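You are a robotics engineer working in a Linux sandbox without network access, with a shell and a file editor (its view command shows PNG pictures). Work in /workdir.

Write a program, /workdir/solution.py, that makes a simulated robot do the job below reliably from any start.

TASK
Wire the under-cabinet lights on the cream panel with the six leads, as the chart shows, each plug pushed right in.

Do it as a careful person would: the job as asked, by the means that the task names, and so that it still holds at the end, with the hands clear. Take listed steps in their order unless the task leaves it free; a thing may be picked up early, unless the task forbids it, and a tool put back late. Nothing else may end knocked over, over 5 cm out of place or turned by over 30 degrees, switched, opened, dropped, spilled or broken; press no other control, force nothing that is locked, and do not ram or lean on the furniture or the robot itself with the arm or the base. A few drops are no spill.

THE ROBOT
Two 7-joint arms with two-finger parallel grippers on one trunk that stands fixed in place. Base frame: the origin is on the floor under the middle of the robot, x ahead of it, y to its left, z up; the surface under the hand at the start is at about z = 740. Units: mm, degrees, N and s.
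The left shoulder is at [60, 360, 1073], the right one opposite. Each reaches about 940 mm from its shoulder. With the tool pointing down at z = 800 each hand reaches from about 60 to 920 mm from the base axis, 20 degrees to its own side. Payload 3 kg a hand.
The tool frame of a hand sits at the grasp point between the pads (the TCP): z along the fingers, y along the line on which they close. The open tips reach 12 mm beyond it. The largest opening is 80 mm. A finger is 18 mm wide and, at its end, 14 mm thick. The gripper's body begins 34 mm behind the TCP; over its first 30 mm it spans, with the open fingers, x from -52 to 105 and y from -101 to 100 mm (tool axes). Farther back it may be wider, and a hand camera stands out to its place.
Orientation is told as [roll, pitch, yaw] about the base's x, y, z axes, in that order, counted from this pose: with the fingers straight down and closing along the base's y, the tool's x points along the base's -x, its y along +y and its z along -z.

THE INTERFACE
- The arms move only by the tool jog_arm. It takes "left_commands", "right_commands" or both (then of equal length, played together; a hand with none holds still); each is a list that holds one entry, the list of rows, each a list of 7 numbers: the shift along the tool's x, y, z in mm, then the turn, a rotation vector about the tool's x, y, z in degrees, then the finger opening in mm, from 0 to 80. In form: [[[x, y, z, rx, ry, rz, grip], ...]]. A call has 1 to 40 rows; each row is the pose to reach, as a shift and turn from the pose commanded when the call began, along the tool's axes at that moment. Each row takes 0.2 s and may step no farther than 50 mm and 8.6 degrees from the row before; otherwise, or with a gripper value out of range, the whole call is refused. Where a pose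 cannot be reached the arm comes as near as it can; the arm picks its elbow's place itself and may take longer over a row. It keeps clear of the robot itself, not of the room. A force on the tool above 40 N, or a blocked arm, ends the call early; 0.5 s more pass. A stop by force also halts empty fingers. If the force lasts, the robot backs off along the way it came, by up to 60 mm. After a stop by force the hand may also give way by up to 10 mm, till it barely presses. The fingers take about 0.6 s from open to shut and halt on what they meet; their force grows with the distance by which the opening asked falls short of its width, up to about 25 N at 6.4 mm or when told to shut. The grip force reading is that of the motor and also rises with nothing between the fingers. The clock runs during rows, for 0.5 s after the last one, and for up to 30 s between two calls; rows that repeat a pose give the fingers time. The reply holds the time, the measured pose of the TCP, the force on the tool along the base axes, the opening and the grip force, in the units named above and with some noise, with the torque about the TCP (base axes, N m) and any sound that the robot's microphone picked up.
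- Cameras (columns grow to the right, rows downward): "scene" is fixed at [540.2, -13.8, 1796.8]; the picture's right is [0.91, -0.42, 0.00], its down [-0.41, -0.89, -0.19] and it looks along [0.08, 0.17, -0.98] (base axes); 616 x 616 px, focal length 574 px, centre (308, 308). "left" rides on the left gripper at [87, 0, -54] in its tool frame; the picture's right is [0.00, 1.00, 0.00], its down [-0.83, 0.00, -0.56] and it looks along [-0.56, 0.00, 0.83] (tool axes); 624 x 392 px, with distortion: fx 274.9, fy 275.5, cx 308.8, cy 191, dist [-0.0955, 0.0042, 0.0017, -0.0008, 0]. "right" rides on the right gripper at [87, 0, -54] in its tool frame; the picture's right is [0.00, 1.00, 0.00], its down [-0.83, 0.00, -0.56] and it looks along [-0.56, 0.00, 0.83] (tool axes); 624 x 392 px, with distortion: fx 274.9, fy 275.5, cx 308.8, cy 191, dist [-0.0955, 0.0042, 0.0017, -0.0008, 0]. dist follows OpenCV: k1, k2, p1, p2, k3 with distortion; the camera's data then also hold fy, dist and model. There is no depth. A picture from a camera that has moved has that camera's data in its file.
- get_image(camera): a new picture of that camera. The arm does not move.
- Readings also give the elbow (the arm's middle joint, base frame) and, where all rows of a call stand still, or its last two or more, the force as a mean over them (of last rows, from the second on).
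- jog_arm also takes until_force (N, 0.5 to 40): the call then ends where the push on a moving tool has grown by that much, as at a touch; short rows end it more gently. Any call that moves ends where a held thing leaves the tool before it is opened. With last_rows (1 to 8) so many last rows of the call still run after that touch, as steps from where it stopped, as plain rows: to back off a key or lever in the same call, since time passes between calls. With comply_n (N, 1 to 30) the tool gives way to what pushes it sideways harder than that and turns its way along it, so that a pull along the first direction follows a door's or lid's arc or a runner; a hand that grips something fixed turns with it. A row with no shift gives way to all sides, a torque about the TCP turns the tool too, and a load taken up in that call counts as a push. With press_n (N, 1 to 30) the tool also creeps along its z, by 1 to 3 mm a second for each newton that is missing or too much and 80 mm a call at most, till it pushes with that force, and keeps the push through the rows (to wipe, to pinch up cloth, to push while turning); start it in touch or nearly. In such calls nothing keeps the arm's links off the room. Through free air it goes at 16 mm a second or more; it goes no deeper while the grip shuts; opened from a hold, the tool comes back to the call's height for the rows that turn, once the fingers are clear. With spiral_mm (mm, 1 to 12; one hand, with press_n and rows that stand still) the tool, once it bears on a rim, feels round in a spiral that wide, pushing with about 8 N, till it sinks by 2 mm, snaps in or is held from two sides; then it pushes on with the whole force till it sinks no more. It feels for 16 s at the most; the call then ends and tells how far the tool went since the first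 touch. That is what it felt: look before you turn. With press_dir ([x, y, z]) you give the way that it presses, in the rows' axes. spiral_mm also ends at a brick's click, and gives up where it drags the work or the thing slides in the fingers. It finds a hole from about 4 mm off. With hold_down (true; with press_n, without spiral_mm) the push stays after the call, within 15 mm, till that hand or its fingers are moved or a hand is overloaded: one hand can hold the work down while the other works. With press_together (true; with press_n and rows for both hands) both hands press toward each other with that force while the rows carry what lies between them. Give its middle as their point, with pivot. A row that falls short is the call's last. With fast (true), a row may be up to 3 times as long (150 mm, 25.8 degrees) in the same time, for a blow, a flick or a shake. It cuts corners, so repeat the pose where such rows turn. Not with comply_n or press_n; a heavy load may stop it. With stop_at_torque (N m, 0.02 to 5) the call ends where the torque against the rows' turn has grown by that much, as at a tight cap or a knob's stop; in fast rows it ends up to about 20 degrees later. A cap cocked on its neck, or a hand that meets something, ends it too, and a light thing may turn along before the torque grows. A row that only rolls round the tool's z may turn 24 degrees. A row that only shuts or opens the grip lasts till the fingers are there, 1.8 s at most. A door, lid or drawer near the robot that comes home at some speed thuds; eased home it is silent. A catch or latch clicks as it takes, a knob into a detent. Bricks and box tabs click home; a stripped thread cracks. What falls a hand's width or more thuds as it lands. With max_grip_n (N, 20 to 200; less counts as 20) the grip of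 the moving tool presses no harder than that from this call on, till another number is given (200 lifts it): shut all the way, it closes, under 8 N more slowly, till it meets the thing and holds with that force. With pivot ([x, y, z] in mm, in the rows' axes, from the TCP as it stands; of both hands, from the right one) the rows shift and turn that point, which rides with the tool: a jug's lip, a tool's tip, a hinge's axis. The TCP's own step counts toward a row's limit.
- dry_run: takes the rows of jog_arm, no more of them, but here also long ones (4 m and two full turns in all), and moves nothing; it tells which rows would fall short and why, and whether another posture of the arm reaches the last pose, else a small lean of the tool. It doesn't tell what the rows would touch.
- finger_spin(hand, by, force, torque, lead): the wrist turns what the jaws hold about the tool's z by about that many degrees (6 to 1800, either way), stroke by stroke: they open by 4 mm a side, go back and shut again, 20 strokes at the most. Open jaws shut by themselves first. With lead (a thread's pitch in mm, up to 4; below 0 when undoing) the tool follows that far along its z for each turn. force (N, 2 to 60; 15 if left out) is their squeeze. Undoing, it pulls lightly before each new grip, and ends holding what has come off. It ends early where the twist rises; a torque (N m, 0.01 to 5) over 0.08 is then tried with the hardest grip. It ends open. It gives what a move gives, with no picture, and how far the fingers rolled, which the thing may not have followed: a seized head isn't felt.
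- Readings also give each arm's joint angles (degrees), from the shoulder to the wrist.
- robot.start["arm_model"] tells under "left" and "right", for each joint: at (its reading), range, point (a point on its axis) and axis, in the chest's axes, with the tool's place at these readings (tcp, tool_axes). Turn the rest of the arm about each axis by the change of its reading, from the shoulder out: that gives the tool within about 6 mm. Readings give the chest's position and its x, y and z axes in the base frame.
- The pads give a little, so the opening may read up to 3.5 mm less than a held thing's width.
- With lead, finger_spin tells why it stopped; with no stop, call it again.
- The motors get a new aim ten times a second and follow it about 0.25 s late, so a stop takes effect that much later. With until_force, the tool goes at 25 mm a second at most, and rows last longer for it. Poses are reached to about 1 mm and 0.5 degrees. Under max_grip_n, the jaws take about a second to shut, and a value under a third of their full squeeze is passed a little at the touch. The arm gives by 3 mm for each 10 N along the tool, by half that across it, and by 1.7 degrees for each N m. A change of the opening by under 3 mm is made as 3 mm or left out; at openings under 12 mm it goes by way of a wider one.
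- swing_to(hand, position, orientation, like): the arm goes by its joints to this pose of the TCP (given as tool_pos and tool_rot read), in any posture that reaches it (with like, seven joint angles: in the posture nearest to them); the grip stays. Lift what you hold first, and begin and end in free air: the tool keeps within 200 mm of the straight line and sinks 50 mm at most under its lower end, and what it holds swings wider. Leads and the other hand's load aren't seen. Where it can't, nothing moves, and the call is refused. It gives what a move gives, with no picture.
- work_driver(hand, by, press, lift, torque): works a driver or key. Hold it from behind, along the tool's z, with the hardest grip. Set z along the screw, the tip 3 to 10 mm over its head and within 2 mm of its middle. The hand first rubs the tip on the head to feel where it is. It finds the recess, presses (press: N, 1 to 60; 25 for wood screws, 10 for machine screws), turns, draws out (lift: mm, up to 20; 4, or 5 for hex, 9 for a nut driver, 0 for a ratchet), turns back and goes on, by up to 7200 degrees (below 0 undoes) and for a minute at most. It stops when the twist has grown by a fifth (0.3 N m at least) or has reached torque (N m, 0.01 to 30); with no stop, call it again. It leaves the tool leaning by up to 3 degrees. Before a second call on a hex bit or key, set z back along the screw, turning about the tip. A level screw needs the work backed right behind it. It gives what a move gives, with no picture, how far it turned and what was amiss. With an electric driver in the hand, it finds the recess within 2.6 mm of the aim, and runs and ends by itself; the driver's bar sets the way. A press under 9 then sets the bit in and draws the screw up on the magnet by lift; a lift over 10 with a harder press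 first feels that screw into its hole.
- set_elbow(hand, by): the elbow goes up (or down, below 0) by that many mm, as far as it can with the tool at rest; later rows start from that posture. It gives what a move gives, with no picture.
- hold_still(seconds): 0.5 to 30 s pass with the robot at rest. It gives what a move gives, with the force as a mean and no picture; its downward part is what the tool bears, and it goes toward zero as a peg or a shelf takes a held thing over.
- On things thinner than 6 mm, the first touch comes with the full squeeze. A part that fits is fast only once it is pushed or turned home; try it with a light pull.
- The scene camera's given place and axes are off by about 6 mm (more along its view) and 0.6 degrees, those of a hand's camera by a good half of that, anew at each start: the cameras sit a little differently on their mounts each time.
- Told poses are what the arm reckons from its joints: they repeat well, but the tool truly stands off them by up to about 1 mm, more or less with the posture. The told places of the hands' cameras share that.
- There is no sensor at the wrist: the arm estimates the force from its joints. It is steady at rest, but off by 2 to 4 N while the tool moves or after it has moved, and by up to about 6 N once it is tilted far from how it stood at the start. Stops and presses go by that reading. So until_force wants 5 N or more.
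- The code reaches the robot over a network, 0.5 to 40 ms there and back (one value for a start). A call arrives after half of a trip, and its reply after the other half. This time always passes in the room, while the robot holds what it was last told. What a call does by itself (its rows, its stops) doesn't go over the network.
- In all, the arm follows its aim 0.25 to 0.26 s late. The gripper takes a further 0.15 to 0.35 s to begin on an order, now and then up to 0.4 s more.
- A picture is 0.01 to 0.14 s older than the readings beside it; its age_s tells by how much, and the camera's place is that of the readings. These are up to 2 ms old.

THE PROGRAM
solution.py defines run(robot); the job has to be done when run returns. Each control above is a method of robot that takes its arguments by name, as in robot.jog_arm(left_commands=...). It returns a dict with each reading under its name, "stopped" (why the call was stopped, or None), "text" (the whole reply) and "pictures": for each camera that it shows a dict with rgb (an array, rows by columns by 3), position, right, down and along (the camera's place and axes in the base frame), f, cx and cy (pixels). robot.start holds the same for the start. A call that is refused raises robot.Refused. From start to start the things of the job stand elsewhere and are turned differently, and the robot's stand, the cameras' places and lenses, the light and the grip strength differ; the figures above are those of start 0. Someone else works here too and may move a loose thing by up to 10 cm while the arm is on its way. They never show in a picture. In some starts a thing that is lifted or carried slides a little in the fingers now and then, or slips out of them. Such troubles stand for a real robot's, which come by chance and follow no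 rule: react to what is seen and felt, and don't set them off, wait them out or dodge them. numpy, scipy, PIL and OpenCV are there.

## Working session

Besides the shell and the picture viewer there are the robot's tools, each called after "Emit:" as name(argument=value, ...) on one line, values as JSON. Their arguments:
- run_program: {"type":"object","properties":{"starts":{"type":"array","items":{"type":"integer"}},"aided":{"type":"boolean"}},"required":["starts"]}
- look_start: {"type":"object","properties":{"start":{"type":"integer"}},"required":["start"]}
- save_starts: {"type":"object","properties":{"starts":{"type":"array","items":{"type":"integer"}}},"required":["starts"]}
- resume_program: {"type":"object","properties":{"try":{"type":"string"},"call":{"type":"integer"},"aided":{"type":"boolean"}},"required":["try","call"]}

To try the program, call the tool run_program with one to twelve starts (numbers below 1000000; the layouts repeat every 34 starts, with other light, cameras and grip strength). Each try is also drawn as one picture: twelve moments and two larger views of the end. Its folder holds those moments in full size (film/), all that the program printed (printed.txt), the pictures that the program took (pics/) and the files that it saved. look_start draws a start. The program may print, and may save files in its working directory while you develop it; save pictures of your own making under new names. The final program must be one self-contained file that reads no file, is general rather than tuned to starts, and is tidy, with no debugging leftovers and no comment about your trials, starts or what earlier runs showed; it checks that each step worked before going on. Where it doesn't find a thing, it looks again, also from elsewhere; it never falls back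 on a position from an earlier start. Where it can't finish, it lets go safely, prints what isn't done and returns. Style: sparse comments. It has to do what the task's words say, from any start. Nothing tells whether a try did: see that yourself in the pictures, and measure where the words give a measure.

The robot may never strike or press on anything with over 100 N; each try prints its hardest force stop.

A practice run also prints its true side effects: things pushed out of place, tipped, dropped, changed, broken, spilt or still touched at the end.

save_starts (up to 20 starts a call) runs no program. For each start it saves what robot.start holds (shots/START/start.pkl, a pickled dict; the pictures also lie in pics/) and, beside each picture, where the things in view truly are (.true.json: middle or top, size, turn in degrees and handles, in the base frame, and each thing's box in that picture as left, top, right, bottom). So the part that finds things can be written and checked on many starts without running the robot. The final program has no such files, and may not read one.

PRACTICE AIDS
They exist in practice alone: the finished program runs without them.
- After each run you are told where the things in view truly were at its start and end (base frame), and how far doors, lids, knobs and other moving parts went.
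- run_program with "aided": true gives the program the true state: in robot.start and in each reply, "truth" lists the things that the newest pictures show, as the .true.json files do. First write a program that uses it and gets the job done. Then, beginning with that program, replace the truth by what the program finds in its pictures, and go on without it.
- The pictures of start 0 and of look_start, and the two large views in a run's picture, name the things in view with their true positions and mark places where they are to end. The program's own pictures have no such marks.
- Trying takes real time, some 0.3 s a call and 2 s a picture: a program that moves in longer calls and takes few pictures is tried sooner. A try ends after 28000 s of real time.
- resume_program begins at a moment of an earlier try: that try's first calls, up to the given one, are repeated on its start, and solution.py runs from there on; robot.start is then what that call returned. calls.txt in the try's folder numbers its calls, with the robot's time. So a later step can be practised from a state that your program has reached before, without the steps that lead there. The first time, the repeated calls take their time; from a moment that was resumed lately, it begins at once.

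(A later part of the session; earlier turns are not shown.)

```bash
cd /workdir && ls && wc -l src/*.py && cat src/1_head.py && cat src/3_hand.py
```

```text
aim.pkl
aim.py
ba0.pkl
ba0.py
ba1.py
ba1_0.pkl
ba1_22.pkl
ba1_8.pkl
base.py
build.sh
dev.py
ed.py
ex1.py
ex2.py
ex3.py
ex4.py
ex5.py
ex6.py
exp1.py
ins.py
ins2.py
keep_010.py
kin.py
lg.sh
lib0.py
mont.py
mount_0_left.pkl
mount_0_right.pkl
mount_22_left.pkl
mount_22_right.pkl
mount_8_left.pkl
mount_8_right.pkl
pics
pm.py
runs
shots
show.py
solution.py
src
src_022
start0
t1.py
t10.py
t11.py
t12.py
t13.py
t2.py
t3.py
t4.py
t5.py
t6.py
t7.py
t8.py
t9.py
v
wrap.py
  115 src/1_head.py
  239 src/2_vision.py
  105 src/3_hand.py
   83 src/4_plan.py
  488 src/5_job.py
 1030 total
"""Wires the under-cabinet light panel: six leads, twelve plugs. Units: mm, degrees, N."""
import itertools
from contextlib import suppress
from dataclasses import dataclass, replace

import cv2
import numpy as np
from scipy.optimize import least_squares, linear_sum_assignment
from scipy.spatial.transform import Rotation

# Panel frame: origin in the mouth of SPLITTER IN, y toward the driver, x away from the leads.
SOCKETS = {
    "DRIVER OUT": (0, 265), "DIMMER IN": (0, 173), "DIMMER SENSE": (0, 130), "DIMMER OUT": (0, 87),
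    "SPLITTER IN": (0, 0), "SPLITTER A": (0, -40), "SPLITTER B": (0, -80), "SPLITTER C": (0, -120),
    "BRASS PUCK": (-2, -190), "BLACK PUCK": (-58, -265), "BAR": (-70, -23), "SENSOR": (-70, 265),
}
CHART = [
    ("white", "BRASS PUCK", "SPLITTER B"), ("white", "BLACK PUCK", "SPLITTER C"), ("white", "SPLITTER A", "BAR"),
    ("red", "SPLITTER IN", "DIMMER OUT"), ("red", "DIMMER IN", "DRIVER OUT"), ("grey", "DIMMER SENSE", "SENSOR"),
]
COLOUR = {socket: colour for colour, *ends in CHART for socket in ends}
PARTNER = {a: b for _, *ends in CHART for a, b in (ends, ends[::-1])}
# In this order no seated plug stands where the hand has to lean.
ORDER = ["SPLITTER C", "SPLITTER B", "BRASS PUCK", "BLACK PUCK", "SPLITTER A", "BAR",
         "SPLITTER IN", "DIMMER OUT", "DRIVER OUT", "DIMMER IN", "SENSOR", "DIMMER SENSE"]
PANEL_TOP, BOARD, TABLE = -24, -33, -39
PANEL_EDGES = (-93, 32, -400, 385)
BLOCKS = [  # x from, x to, y from, y to, top
    (-26, 26, 240, 370, 0), (-26, 26, 65, 195, 0), (-26, 26, -140, 20, 0),
    (-83, -57, 250, 330, 0), (-83, -57, -43, 27, 0), (-82, -58, 30, 210, -11),
    (-15, 11, -210, -175, 0), (-32, 28, -270, -210, -6), (-71, -45, -285, -250, 0), (-88, -28, -345, -285, -6),
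    (*PANEL_EDGES, PANEL_TOP), (-104, 43, -411, -370, -19), (-104, 43, 355, 396, -19),
]
SPLITTER_MIDDLE, DIMMER_MIDDLE = (0, -60), (0, 130)
TABLE_Z = 740

# Plug frame: origin in the middle of the body, x toward the nose, z across the wide face.
BODY = np.array([13.0, 6.0, 8.0])
ROUND = 2.2
NOSE = {"white": 9, "red": 10, "grey": 14}
HOLE = {"white": (5.8, 13.3), "red": (6.3, 6.3), "grey": (4.3, 4.3)}
CORD = 290
OPEN = 30
SPAN = 255  # from a seated plug to its loose mate
CURL = -13  # by which the springy cord turns that mate

UP = np.array([0.0, 0.0, 1.0])


class Trouble(Exception):
    """A step did not work out."""


def turn(vector):
    return Rotation.from_rotvec(vector, degrees=True).as_matrix()


def unit(v):
    return v / np.linalg.norm(v, axis=-1, keepdims=True)


def heading(angle):
    return np.array([np.cos(np.radians(angle)), np.sin(np.radians(angle)), 0.0])


def bearing(v):
    return np.degrees(np.arctan2(v[1], v[0]))


def length(v):
    return np.linalg.norm(v, axis=-1)


def first(option):
    return option[0]


class Frame:
    def __init__(self, origin, axes):
        self.origin, self.axes = np.asarray(origin, float), np.asarray(axes, float)

    def place(self, local):
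        return np.asarray(local, float) @ self.axes.T + self.origin

    def local(self, points):
        return (points - self.origin) @ self.axes

    def __matmul__(self, other):
        return Frame(self.place(other.origin), self.axes @ other.axes)

    def inverse(self):
        return Frame(-self.origin @ self.axes, self.axes.T)

    def shifted(self, by):
        return Frame(self.origin + by, self.axes)

    def nudged(self, by):
        """Shifted by by[:3] and turned by by[3:], both in its own axes."""
        return self @ Frame(by[:3], turn(by[3:]))


def socket_at(panel, name):
    return panel.place([*SOCKETS[name], 0])


def segment_distance(points, a, b):
    along = np.clip((points - a) @ (b - a) / max((b - a) @ (b - a), 1e-6), 0, 1)
    return length(points - a - along[..., None] * (b - a))


def box_distance(points, half):
    q = np.abs(points) - half
    return length(np.maximum(q, 0)) + np.minimum(q.max(-1), 0)


DOWN = np.diag([-1.0, 1.0, -1.0])
CAMERA = np.array([87.0, 0.0, -54.0])
TIP = np.array([9.0, 0.0, 12.0])  # the fingertips' edge on the camera's side


def pose(origin, roll=0.0, pitch=0.0, yaw=0.0):
    return Frame(origin, Rotation.from_euler("xyz", [roll, pitch, yaw], degrees=True).as_matrix() @ DOWN)


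class Hand:
    def __init__(self, robot, side):
        self.robot, self.side, self.reply = robot, side, robot.start
        self.sign = 1 if side == "left" else -1
        self.shoulder = np.add(robot.start["chest position"], robot.start["arm_model"][side]["point"][0])
        self.mid_yaw = -40 if side == "left" else 70
        self.aim, self.grip = self.tool, min(self.read("opening"), 80.0)
        self.mount, self.white, self.panel_z = np.zeros(6), None, None
        self.heard = ""

    def read(self, name):
        return np.array(self.reply[f"{self.side}_{name}"], float)[()]

    @property
    def tool(self):
        return pose(self.read("tool_pos"), *self.read("tool_rot"))

    def numbers(self, frame):
        """Position and angles, the yaw counted within the wrist's range."""
        roll, pitch, yaw = Rotation.from_matrix(frame.axes @ DOWN).as_euler("xyz", degrees=True)
        return np.array([*frame.origin, roll, pitch, (yaw - self.mid_yaw + 180) % 360 + self.mid_yaw - 180])

    def path(self, waypoints, step, swing):
        poses, last = [], self.numbers(self.aim)
        for goal in map(self.numbers, waypoints):
            count = max(1, int(np.ceil(max(length((goal - last)[:3]) / step, length((goal - last)[3:]) / swing))))
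            poses += [pose(n[:3], *n[3:]) for n in np.linspace(last, goal, count + 1)[1:]]
            last = goal
        return poses

    def commands(self, poses):
        steps = [self.aim.inverse() @ p for p in poses]
        rows = [[*map(float, [*s.origin, *Rotation.from_matrix(s.axes).as_rotvec(degrees=True), self.grip])] for s in steps]
        return {f"{self.side}_commands": [rows]}

    def jog(self, poses, **options):
        self.reply = self.robot.jog_arm(**self.commands(poses), **options)
        self.heard += str(self.reply.get("heard", ""))

    def move(self, *waypoints, step=40, swing=7, rest=0, grip=None, **options):
        """Returns False where a force stopped the hand."""
        self.grip = self.grip if grip is None else grip
        poses = self.path(waypoints or [self.aim], step, swing)
        poses += poses[-1:] * rest
        for k in range(0, len(poses), 20):
            self.jog(poses[k:k + 20], **options)
            if self.reply["stopped"]:
                line = self.path(poses[k:k + 20], 0.25, 1)
                self.aim = min(line, key=lambda p: length(p.origin - self.tool.origin))
                if length(self.aim.origin - self.tool.origin) > 3:
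                    self.aim = self.tool
                return False
            self.aim = poses[k:k + 20][-1]
        return True

    def go(self, *waypoints, **options):
        """A move through free air."""
        if not self.move(*waypoints, **options):
            raise Trouble(f"the {self.side} hand was stopped on its way")
        miss = self.aim.inverse() @ self.tool
        if length(miss.origin) > 3.5 or np.trace(miss.axes) < 2.997:
            self.aim = self.tool
            return False
        return True

    def look(self):
        return View(self.robot.get_image(camera=self.side)["pictures"][self.side], self.mount)

    def stretch(self, frame):
        """Distance of the wrist from the shoulder."""
        x, y, z = frame.local(self.shoulder)
        return np.hypot(np.hypot(x, y) - 88, z + 207)

    def twist(self, frame):
        """How far the last joint would stand from the middle of its range."""
        return abs(self.sign * (self.numbers(frame)[5] - bearing(frame.origin - self.shoulder)) + 45)

    def at_height(self, z):
        return self.aim.shifted(UP * (z - self.aim.origin[2]))

    def rise(self, z):
        if self.aim.origin[2] < z - 1:
            self.go(self.at_height(z))

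    def swing(self, origin):
        """To a place in free air, with the fingers down and the elbow on top."""
        out = self.sign * bearing(origin - self.shoulder)
        like = [-out, (length((origin - self.shoulder)[:2]) - 520) / 7, 0, 125, 0, 55, -out]
        try:
            self.reply = self.robot.swing_to(hand=self.side, position=list(map(float, origin)), orientation=[0, 0, 0],
                                             like=list(map(float, like)))
            self.aim = self.tool if self.reply["stopped"] else pose(origin)
        except self.robot.Refused:
            self.go(pose(origin))
```

```bash
cd /workdir && cat src/5_job.py
```

```text
STATIONS = {  # x, y, z in the panel's frame, pitch, yaw
    "left": [(-50, 95, 115, 0, 0), (-25, 245, 80, 35, 90), (-40, 130, 110, -30, 0), (-25, -25, 80, 22, -90), (-10, -30, 110, -38, -90)],
    "right": [(-70, -155, 105, -10, 0), (-35, -195, 85, 12, -70), (-45, -200, 80, -3, 90), (-30, -230, 110, -38, 90)],
}


class Job:
    def __init__(self, robot):
        self.robot = robot
        self.hands = self.left, self.right = Hand(robot, "left"), Hand(robot, "right")
        self.panel, self.plugs, self.active, self.views = None, [], None, []
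        self.held, self.way_back, self.vantage, self.jammed = None, [], 1, set()

    def level(self, height):
        return self.panel.origin[2] + height

    def use(self, hand):
        """Parks the other hand, and brings this one up with its elbow on top."""
        if self.active is not hand:
            for other in self.hands:
                if other is not hand and self.active in (None, other):
                    self.park(other)
            self.active = hand
            if hand.panel_z:
                self.panel.origin[2] = hand.panel_z
        hand.rise(TABLE_Z + 180)
        shoulder, _, roll = hand.read("joint angles")[:3]
        if abs(roll) > 40 or abs(shoulder) > 70 or hand.aim.origin[0] < 500:
            hand.rise(TABLE_Z + 250)
            hand.swing(np.array([620, 200 * hand.sign, TABLE_Z + 260]))

    def park(self, hand):
        hand.rise(TABLE_Z + 230)
        hand.go(pose([430, 430 * hand.sign, TABLE_Z + 260]))

    def overviews(self):
        yield View(self.robot.start["pictures"]["scene"])
        for hand, y in ((self.left, 250), (self.right, -100), (self.left, 500), (self.right, -400)):
            self.use(hand)
            hand.go(pose([640, y, TABLE_Z + 260]), grip=80, rest=1)
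            yield hand.look()

    def locate_panel(self):
        for view in self.overviews():
            for self.panel in find_panels(view)[:2]:
                if all(map(self.calibrate, self.hands)):
                    return
        raise Trouble("the panel was not found")

    def calibrate(self, hand):
        """Looks at the sockets from several sides, to learn the panel's place and the camera's mount."""
        self.use(hand)
        views = []
        for *origin, pitch, yaw in STATIONS[hand.side]:
            hand.go(self.panel @ pose(origin, 0, pitch, yaw), grip=80, rest=1)
            views.append(hand.look())
        closer = [frame for frame in find_panels(views[0]) if length(frame.origin - self.panel.origin) < 40]
        for guess in [self.panel, *closer]:
            panel, mount, seen = fit_panel(views, guess, np.zeros(6), (11, 7, 4, 2), [10, 10, 5, 2], [3, 3, 6, .4, .4, .4])
            if len(seen) >= 2.5 * len(views):
                self.panel, hand.mount, hand.panel_z = panel, mount, panel.origin[2]
                hand.white = panel_colour(views, panel)
                return True
        return False

    def find_leads(self):
        """Finds the twelve plugs and pairs them."""
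        for hand, x, y in ((self.right, -205, -220), (self.left, -205, 200), (self.left, -235, 0),
                           (self.right, -250, -330), (self.left, -250, 330), (self.left, -150, 100)):
            self.use(hand)
            hand.go(self.panel @ pose([x, y, 175], 0, 10), rest=1)
            for colour, frame in spot_plugs(hand.look(), self.panel, hand.white):
                if all(length(frame.origin - p.frame.origin) > 18 for p in self.plugs):
                    self.plugs.append(Plug(colour, frame))
            if len(self.plugs) >= 12:
                break

        def misfit(pair):
            a, b = (p.frame for p in pair)
            span = a.place([-21, 0, 0]) - b.place([-21, 0, 0])
            return abs(length(span) - CORD) / 100 + length(unit(span) - a.axes[:, 0]) + length(unit(span) + b.axes[:, 0])

        for a, b in sorted(itertools.combinations(self.plugs, 2), key=misfit):
            if a.colour == b.colour and not a.mate and not b.mate:
                a.mate, b.mate = b, a
        self.plugs = [p for p in self.plugs if p.mate]

    def survey(self, hand, point):
        """Two pictures of a place."""
        self.use(hand)
        out = bearing(point - hand.shoulder)
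        views = []
        for behind, aside, pitch in ((130, -45, -7), (60, 45, 6)):
            eye = np.array([*point[:2], self.level(195)]) - behind * heading(out) + aside * self.vantage * heading(out + 90)
            tools = [pose(eye, pitch=p, yaw=out).nudged([*-CAMERA, 0, 0, 0]) for p in np.linspace(pitch, -12, 4)]
            hand.go(next((tool for tool in tools if hand.stretch(tool) < 700), tools[-1]), grip=OPEN, rest=1)
            views.append(hand.look())
        return views

    def refine(self, views, colour, frame, slack):
        """Fits a plug to the pictures; one that lies about level on the board is taken to rest on it."""
        frame, quality = fit_plug(views, frame, colour, slack)
        rest = resting(frame.origin, bearing(frame.axes[:, 0]), is_flat(frame), self.level(BOARD))
        if abs(rest.origin[2] - frame.origin[2]) < 2.8 and abs(frame.axes[2, 0]) < 0.15:
            free = [3, 0, 3, 0, 6, 0] if is_flat(frame) else [3, 3, 0, 0, 0, 6]
            rest, rest_quality = fit_plug(views, rest, colour, free)
            if rest_quality > max(0.5 * quality, 0.6):
                return rest, rest_quality
        return frame, quality

    def measure(self, views, colour, rough):
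        """The likelier of the two ways that a plug can lie."""
        def score(fit):
            roll = np.degrees(np.arctan2(*sorted(np.abs(fit[0].axes[2, 1:]))))
            return fit[1] - roll / 50

        guesses = [resting(rough.origin, bearing(rough.axes[:, 0]), flat, self.level(BOARD)) for flat in (False, True)]
        return max((self.refine(views, colour, guess, [6, 6, 6, 20, 11, 11]) for guess in guesses), key=score)

    def update(self, hand, views, wanted):
        """Brings the places of the loose plugs up to date. Returns those that were measured, and places worth a closer look."""
        missing, found, doubtful = [p for p in self.plugs if not p.socket], [], []
        for colour, rough in [spot for view in views[::-1] for spot in spot_plugs(view, self.panel, hand.white)]:
            same = [p for p in self.plugs if not p.socket and length(p.frame.origin - rough.origin) < 9]
            if same and same[0] is not wanted:
                missing = [p for p in missing if p is not same[0]]
            elif all(length(frame.origin - rough.origin) > 14 for _, frame in found):
                frame, quality = self.measure(views, colour, rough)
                if quality > 0.7:
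                    found.append((colour, frame))
                elif (colour == "red") == (wanted.colour == "red"):
                    doubtful.append(rough.origin)
        cost = np.array([[np.sqrt(length(p.frame.origin - frame.origin)) + 6 * (not views[-1].shows(p.frame.origin))
                          + 2 * (p.colour != colour) + 100 * ((p.colour == "red") != (colour == "red"))
                          for p in missing] for colour, frame in found]).reshape(len(found), len(missing))
        pairs = [(found[i][1], missing[j]) for i, j in zip(*linear_sum_assignment(cost)) if cost[i, j] < 50]
        for frame, plug in pairs:
            plug.frame = frame
        return [plug for _, plug in pairs], doubtful

    def within_reach(self, hand, point):
        """This hand if it reaches the point, else the nearer one."""
        return hand if length((point - hand.shoulder)[:2]) < 770 else min(self.hands, key=lambda h: length(point - h.shoulder))

    def locate(self, hand, plug):
        """Looks for a plug, by this hand if it can; returns the hand that saw it."""
        sweep = [self.panel.place([-185, y, BOARD]) for y in range(-360, 361, 120)]
        places = [plug.frame.origin, *sorted(sweep, key=lambda point: length(point - plug.frame.origin))[:4]]
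        for k, point in enumerate(places):
            looker = self.within_reach(hand, point)
            self.views = self.survey(looker, point)
            measured, doubtful = self.update(looker, self.views, plug)
            if plug in measured:
                return looker
            fresh = [spot for spot in doubtful if all(length(spot - place) > 30 for place in places[:k + 1])]
            if len(places) < 8:
                places[k + 1:k + 1] = fresh[:1]
        raise Trouble(f"a {plug.colour} plug was not found")

    def obstacles(self, moved):
        """Boxes that the hand must not touch, and boxes around the cords that rise from the sockets."""
        def box(x0, x1, y0, y1, z1, z0=-80):
            return self.panel.nudged([(x0 + x1) / 2, (y0 + y1) / 2, (z0 + z1) / 2, 0, 0, 0]), np.array([x1 - x0, y1 - y0, z1 - z0]) / 2

        hard, soft = [box(*block) for block in BLOCKS] + [box(-600, 400, -900, 900, BOARD)], []
        for plug in self.plugs:
            if plug.socket:
                x, y = SOCKETS[plug.socket]
                hard += [box(x - 8, x + 8, y - 8, y + 8, 26, 0), box(x - 3, x + 3, y - 3, y + 3, 34, 0)]
                soft.append(box(x - 12, x + 12, y - 12, y + 12, 100, 34))
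            elif plug is not moved:
                hard.append((plug.frame, BODY + [9, 1, 0]))
        return hard, soft

    def pose_cost(self, hand, tool, opening, obstacles):
        stretch = hand.stretch(tool)
        if stretch > 712 or hand.twist(tool) > 155:
            return np.inf
        hard, soft = (clearance(tool, opening, boxes) for boxes in obstacles)
        return np.inf if hard < 1.5 else max(0, 7 - hard) ** 2 + max(0, 10 - soft) / 2 + max(0, stretch - 690) / 3

    def best_lean(self, hand, plug, hold, socket, obstacles):
        flat = abs(hold.axes[1, 2]) > 0.7
        leans = range(60, 271, 15) if plug.colour != "white" else [180] if flat else [90, 270]
        mouth, options = socket_at(self.panel, socket), []
        for lean in bearing(self.panel.axes[:, 0]) + np.array(leans):
            cost = self.pose_cost(hand, seated(hold, mouth, lean), 26 if flat else 22, obstacles)
            to_mate = heading(lean) @ unit(plug.mate.frame.origin - mouth)
            options.append((cost + 2 * to_mate + 2 + 8 * flat * to_mate ** 2, lean))
        return min(options)

    def socket_grasps(self, hand, plug, socket, obstacles):
        """The grasps that leave room at the socket, each with its cost."""
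        options = []
        for angle, back in itertools.product((36, 38, 41, 45, 50), (21, 24)):
            hold = squeezed(Grasp(angle, back).tool(plug.frame), plug.frame, is_flat(plug.frame))
            cost = self.best_lean(hand, plug, hold, socket, obstacles)[0] + abs(angle - 42) / 4 + (back - 21) / 2
            options.append((cost, Grasp(angle, back)))
        return sorted((option for option in options if option[0] < np.inf), key=first)

    def best_grasp(self, hand, frame, grasps, obstacles, skews=(0, -12, 12, -24, 24)):
        best = np.inf, None
        for cost, grasp in sorted(((cost + skew ** 2 / 50, replace(grasp, skew=skew)) for cost, grasp in grasps for skew in skews), key=first):
            if cost < best[0]:
                best = min(best, (cost + self.pose_cost(hand, grasp.tool(frame), grasp.opening, obstacles), grasp), key=first)
        return best

    def free_places(self, plug):
        """Places on the board where the plug's springy cord would let it lie, clear of the other leads; each with its cost."""
        anchor, others = plug.mate.frame.origin, [p for p in self.plugs if not p.socket and p not in (plug, plug.mate)]
        for angle in range(0, 360, 3):
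            frame = resting(anchor + (SPAN if plug.mate.socket else CORD + 25) * heading(angle), angle + CURL * bool(plug.mate.socket),
                            is_flat(plug.frame), self.level(BOARD))
            x, y, _ = self.panel.local(frame.origin)
            if -245 < x < -120 and abs(y) < 395:
                line = frame.place([[along, 0, 0] for along in (25, 0, -25, -50)])[:, :2]
                gap = min([40, *(segment_distance(line, p.frame.place([25, 0, 0])[:2], p.mate.frame.origin[:2]).min() for p in others)])
                again = sum(length(frame.origin - place) < 20 for place in plug.laid)
                yield (40 - gap) / 2 + length(frame.origin - plug.frame.origin) / 40 + 12 * again, frame

    def plan_move(self, hand, mover, plug, grasps, obstacles):
        """How `mover` takes the plug from above, and where it lays it for `hand`."""
        steep = [((90 - angle) / 5 + 10 * flip, Grasp(angle, 15, 0, flip)) for angle in (90, 70, 55) for flip in (False, True)]
        steep = [(cost + self.pose_cost(mover, grasp.tool(plug.frame), OPEN, obstacles), grasp) for cost, grasp in steep]
        best = np.inf, None, None
        for cost, frame in sorted(self.free_places(plug), key=first):
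            for bend in (-6, 6):
                if cost < best[0]:
                    cost += self.best_grasp(hand, Frame(frame.origin, turn(UP * bend) @ frame.axes), grasps, obstacles)[0] / 2
            if cost < best[0]:
                extra, lift = self.best_grasp(mover, frame, steep, obstacles, skews=(0,))
                best = min(best, (cost + extra / 2, lift, frame), key=first)
        return best

    def see(self, hand, plug, views):
        """Measures the plug once more, with a new picture."""
        frame, quality = self.refine([*views, hand.look()], plug.colour, plug.frame, [4, 4, 4, 10, 8, 8])
        if quality < 0.5:
            raise Trouble("the plug is no longer where it was")
        plug.frame = frame

    def pick(self, hand, plug, grasp):
        above = grasp.tool(plug.frame).shifted(45 * UP)
        if not hand.go(above.shifted(80 * UP), above, grip=grasp.opening, rest=1):
            raise Trouble("the plug is out of reach")
        self.see(hand, plug, self.views)
        if not hand.go(grasp.tool(plug.frame).shifted(15 * UP), step=15, rest=1):
            raise Trouble("the plug is out of reach")
        return self.take(hand, plug, grasp.tool(plug.frame))

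    def take(self, hand, plug, tool):
        """Closes on the plug and lifts it; returns its frame in the tool's."""
        if not hand.move(tool, step=4, rest=1, until_force=10) and length(hand.tool.origin - tool.origin) > 2.5:
            raise Trouble("the fingers met something on the way down")
        hand.move(grip=0, rest=1)
        width, flat = hand.read("opening"), is_flat(plug.frame)
        if abs(width - 2 * BODY[2 if flat else 1] + 0.7) > 1.3:
            raise Trouble(f"the fingers closed to {width:.1f} mm")
        hold = squeezed(hand.tool, plug.frame, flat)
        self.held, self.way_back = plug, [tool.shifted(70 * UP), tool]
        hand.go(hand.aim.shifted(40 * UP), step=15, rest=1)
        return hold

    def put_down(self, hand, tool):
        hand.go(tool.shifted(30 * UP), step=20, rest=1)
        hand.move(tool, step=3, rest=1, until_force=9)
        hand.move(grip=OPEN, rest=1)
        self.held = None

    def move_plug(self, hand, plug, lift, frame):
        self.pick(hand, plug, lift)
        hand.go(lift.tool(frame).shifted(35 * UP), step=25)
        self.put_down(hand, lift.tool(frame))
        plug.frame, plug.laid = frame, (*plug.laid, frame.origin)
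        hand.rise(self.level(140))

    def drag(self, hand, plug, obstacles):
        """Slides a plug that the fingers cannot get around toward a free place, under their shut tips."""
        top = plug.frame.origin + UP * (12 + BODY[1 if is_flat(plug.frame) else 2])
        tools = [pose(top, yaw=bearing(top - hand.shoulder) + angle) for angle in (0, -45, 45, -90, 90)]
        cost, tool = min(((self.pose_cost(hand, tool, 0, obstacles), tool) for tool in tools), key=first)
        places = [place for place in self.free_places(plug) if length(place[1].origin - plug.frame.origin) > 35]
        if cost == np.inf or not places:
            raise Trouble("no room to take the plug")
        way = 40 * unit((min(places, key=first)[1].origin - top) * [1, 1, 0])
        hand.go(tool.shifted(120 * UP), tool.shifted(10 * UP), step=25, grip=0, rest=2)
        if not hand.move(tool.shifted(-4 * UP), step=1.5, rest=1, until_force=6):
            hand.move(rest=2, press_n=7)
            hand.move(hand.aim.shifted(way), step=4, rest=1, press_n=7)
            hand.aim, plug.frame = hand.tool, plug.frame.shifted(way)
        hand.rise(self.level(140))

    def check_hold(self, hand, plug, hold):
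        """Looks at the plug between the pads; returns its frame in the tool's, as the camera sees it."""
        slack = [3, 1, 1, 0.1, 3, 1] if abs(hold.axes[1, 1]) > 0.7 else [3, 1, 1, 0.1, 1, 3]
        frame, quality = fit_plug([hand.look()], hand.tool @ hold, plug.colour, slack)
        seen = hand.tool.inverse() @ frame
        slid = hold.local(seen.origin)[0]
        if quality < 0.35 or abs(slid) > 5 or seen.axes[:, 0] @ hold.axes[:, 0] < 0.985:
            raise Trouble("the plug has shifted between the fingers")
        return hold.shifted(slid * hold.axes[:, 0] + np.clip(seen.origin * [0, 1, 0], -1.2, 1.2))

    def sight(self, hand, seat):
        """Comes down toward the socket and measures the panel anew, for it has some play."""
        views = []
        for height in (75, 40):
            if not hand.go(seat.shifted(height * UP), step=20, rest=2):
                raise Trouble("the socket is out of reach")
            views.append(hand.look())
        self.panel = fit_panel(views, self.panel, hand.mount, (11, 6, 3), [5, 5, 0.5, 0.3], np.full(6, 1e-3))[0]

    def push(self, hand, seat, limit, until_snap=False):
        """Pushes ever harder, up to the limit; tells whether the plug has snapped in."""
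        for _ in range(12):
            force, off = hand.read("contact_force"), hand.tool.origin - seat.origin
            if force[2] > limit or (until_snap and "snap" in hand.heard) or length(force) > 35 or off[2] < -7 or length(off[:2]) > 9:
                break
            hand.move(hand.aim.shifted(-UP * np.clip((37 - length(force)) / 5, 1.2, 4)), step=1.5, rest=1)
        return "snap" in hand.heard

    def push_home(self, hand, seat, lean, nose):
        """Feels for the hole and pushes the plug in, rocking it where it jams."""
        def depth():
            return seat.origin[2] + nose - hand.tool.origin[2]

        hand.go(seat.shifted((nose + 8) * UP), step=12, rest=2)
        hand.heard = ""
        hand.move(seat.shifted(-3 * UP), step=1.5, until_force=7)
        if depth() < nose - 5:
            hand.jog([hand.aim] * 5, press_n=15, spiral_mm=4, press_dir=(-UP @ hand.aim.axes).tolist())
            hand.aim = hand.tool
        found, tilt_axis = hand.tool.origin, heading(lean + 90)
        drift = (found - seat.origin) @ heading(lean)
        back = -np.sign(drift)
        for shift in (back * np.clip(abs(drift) - 2.5, 0, 5), 4 * back, -4 * back, 7 * back, -7 * back):
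            place = found + shift * heading(lean) + UP * (hand.tool.origin[2] - found[2] - 4 * (abs(shift) > 3))
            hand.move(Frame(place, turn(tilt_axis * min(0.8 * shift, 0.2 * shift)) @ seat.axes), step=2, swing=1.5, rest=1)
            if self.push(hand, seat, 31 if depth() > nose - 7 else 20, until_snap=True) or not nose - 7 < depth() < nose + 7:
                break
        hand.move(hand.tool)
        return "snap" in hand.heard

    def press(self, hand, seat, socket):
        """Presses on the standing plug's shoulders, astride its cord; tells whether it is right in."""
        shoulder = socket_at(self.panel, socket) + 2 * BODY[0] * UP
        across = seat.axes[:, 1]
        shoulder += across * ((hand.tool.origin - shoulder) @ across)
        home = Frame(shoulder - seat.axes @ TIP, seat.axes)
        hand.move(hand.tool, grip=hand.read("opening") + 11, rest=1)
        hand.go(home.shifted(6.5 * UP), step=5, swing=2, rest=1)
        hand.move(grip=8, rest=2)
        hand.move(home.shifted(-5 * UP), step=1.5, rest=1, until_force=8)
        for rock in (0, 3, -3, 6, -6):
            if rock:
                hand.move(Frame(hand.tool.origin + rock / 2 * unit(np.cross(across, UP)), turn(across * rock) @ seat.axes), step=2, swing=2)
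            self.push(hand, home, 29)
            if hand.tool.origin[2] < home.origin[2] + (1.8 if "snap" in hand.heard else 1):
                break
        height = hand.tool.origin[2] - home.origin[2]
        hand.move(hand.tool.shifted(3 * UP), step=3, rest=1)
        hand.move(grip=22, rest=1)
        return -3 < height < 1.8

    def insert(self, hand, plug, hold, socket, bias):
        hold = self.check_hold(hand, plug, hold)
        cost, lean = self.best_lean(hand, plug, hold, socket, self.obstacles(plug))
        if cost == np.inf:
            raise Trouble("no room to insert the plug as it is held")
        hover = seated(hold, socket_at(self.panel, socket), lean).shifted(75 * UP)
        stage = Frame(self.panel.place([-125, *self.panel.local(hover.origin)[1:]]), hover.axes)
        hand.go(hand.aim.shifted(30 * UP), stage, step=25)
        self.way_back.insert(0, stage)
        self.sight(hand, hover.shifted(-75 * UP))
        self.trail(plug.mate, hover.origin)
        seat = seated(hold, socket_at(self.panel, socket) + bias * heading(lean), lean)
        if not self.push_home(hand, seat, lean, NOSE[plug.colour]):
            hand.move(hand.aim.shifted(2 * UP), rest=1)
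            if hand.move(hand.aim.shifted(20 * UP), step=1.5, until_force=7):
                raise Trouble("the plug did not go in")
        plug.socket, plug.frame, self.held = socket, hand.tool @ hold, None
        if not self.press(hand, seat, socket):
            self.jammed.add(socket)
        hand.go(hand.aim.nudged([0, 0, -35, 0, 0, 0]), step=15)
        hand.rise(self.level(170))

    def trail(self, plug, point):
        """Expects a loose plug to have followed its mate toward the point."""
        pull = (plug.frame.origin - point) * [1, 1, 0]
        if not plug.socket and length(pull) > SPAN:
            plug.frame = plug.frame.shifted(pull * (SPAN / length(pull) - 1))

    def let_go(self, hand):
        """Lays a held plug back where it was taken, opens the fingers and lifts the hand."""
        with suppress(Trouble):
            if self.held and hand.read("opening") > 5:
                *way, tool = self.way_back
                if len(way) > 1:
                    hand.go(hand.at_height(way[0].origin[2]), *way, step=20)
                self.put_down(hand, tool)
        if self.held:
            self.held.frame = Frame([*hand.tool.origin[:2], self.held.frame.origin[2]], self.held.frame.axes)
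            self.held = None
        hand.move(grip=max(hand.grip, OPEN), rest=1)
        with suppress(Trouble):
            hand.rise(TABLE_Z + 180)

    def choose(self, socket):
        """The free end of the lead from the partner socket, else the left end of the unused lead nearest the panel."""
        for plug in self.plugs:
            if plug.socket == PARTNER[socket]:
                return plug.mate
        unused = [p for p in self.plugs if p.colour == COLOUR[socket] and not p.socket and not p.mate.socket]
        if not unused:
            raise Trouble(f"no {COLOUR[socket]} lead was found")
        plug = max(unused, key=lambda p: self.panel.local((p.frame.origin + p.mate.frame.origin) / 2)[0])
        return max(plug, plug.mate, key=lambda p: self.panel.local(p.frame.origin)[1])

    def attempt(self, socket, tries):
        """Plugs the socket, or lays its plug where that can be done."""
        hand, plug = self.right if socket.endswith("PUCK") else self.left, self.choose(socket)
        mover = self.locate(hand, plug)
        obstacles = self.obstacles(plug)
        grasps = self.socket_grasps(hand, plug, socket, obstacles)
        cost, grasp = self.best_grasp(hand, plug.frame, grasps, obstacles) if mover is hand else (np.inf, None)
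        stuck = tries % 3 == 2
        if cost > 15 + 10 * tries or stuck:
            better, lift, frame = self.plan_move(hand, mover, plug, grasps, obstacles)
            if better + 5 < cost + 25 * stuck:
                return self.move_plug(mover, plug, lift, frame)
        if cost == np.inf:
            return self.drag(mover, plug, obstacles)
        # A miss toward the lean puts the load under the pads, where it does not cock the plug.
        self.insert(hand, plug, self.pick(hand, plug, grasp), socket, bias=(1.2, 1.2, 2.2, 0)[tries % 4])

    def connect(self, socket):
        for tries in range(9):
            if socket in self.filled():
                return
            try:
                self.attempt(socket, tries)
            except (Trouble, self.robot.Refused) as trouble:
                print(f"{socket}: {trouble}")
                self.let_go(self.active)
                self.vantage *= -1

    def filled(self):
        return {plug.socket for plug in self.plugs}

    def inspect(self):
        """Looks along the panel; a socket whose hole shows has lost its plug."""
        for hand, y in ((self.left, 190), (self.left, -20), (self.right, -210)):
            self.use(hand)
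            hand.rise(self.level(200))
            hand.go(self.panel @ pose([-90, y, 200]), grip=80, rest=1)
            view = hand.look()
            for plug in self.plugs:
                if plug.socket and find_hole(view, self.panel, plug.socket, 5, 360) is not None:
                    plug.socket, plug.frame = None, resting(self.panel.place([-150, SOCKETS[plug.socket][1], 0]), 0, False, self.level(BOARD))

    def work(self):
        self.locate_panel()
        self.find_leads()
        for _ in range(2):
            for socket in ORDER:
                self.connect(socket)
            self.inspect()
            if self.filled() >= set(ORDER):
                break

    def finish(self):
        if self.active:
            self.let_go(self.active)
            with suppress(Trouble):
                self.park(self.active)
        for socket in ORDER:
            if socket not in self.filled():
                print(f"Not done: {socket} has no plug.")
            elif socket in self.jammed:
                print(f"Not done: the plug in {socket} did not snap home.")


def run(robot):
    job = Job(robot)
    try:
        job.work()
    except Exception as trouble:
        print(f"Stopped: {trouble}")
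    job.finish()
```

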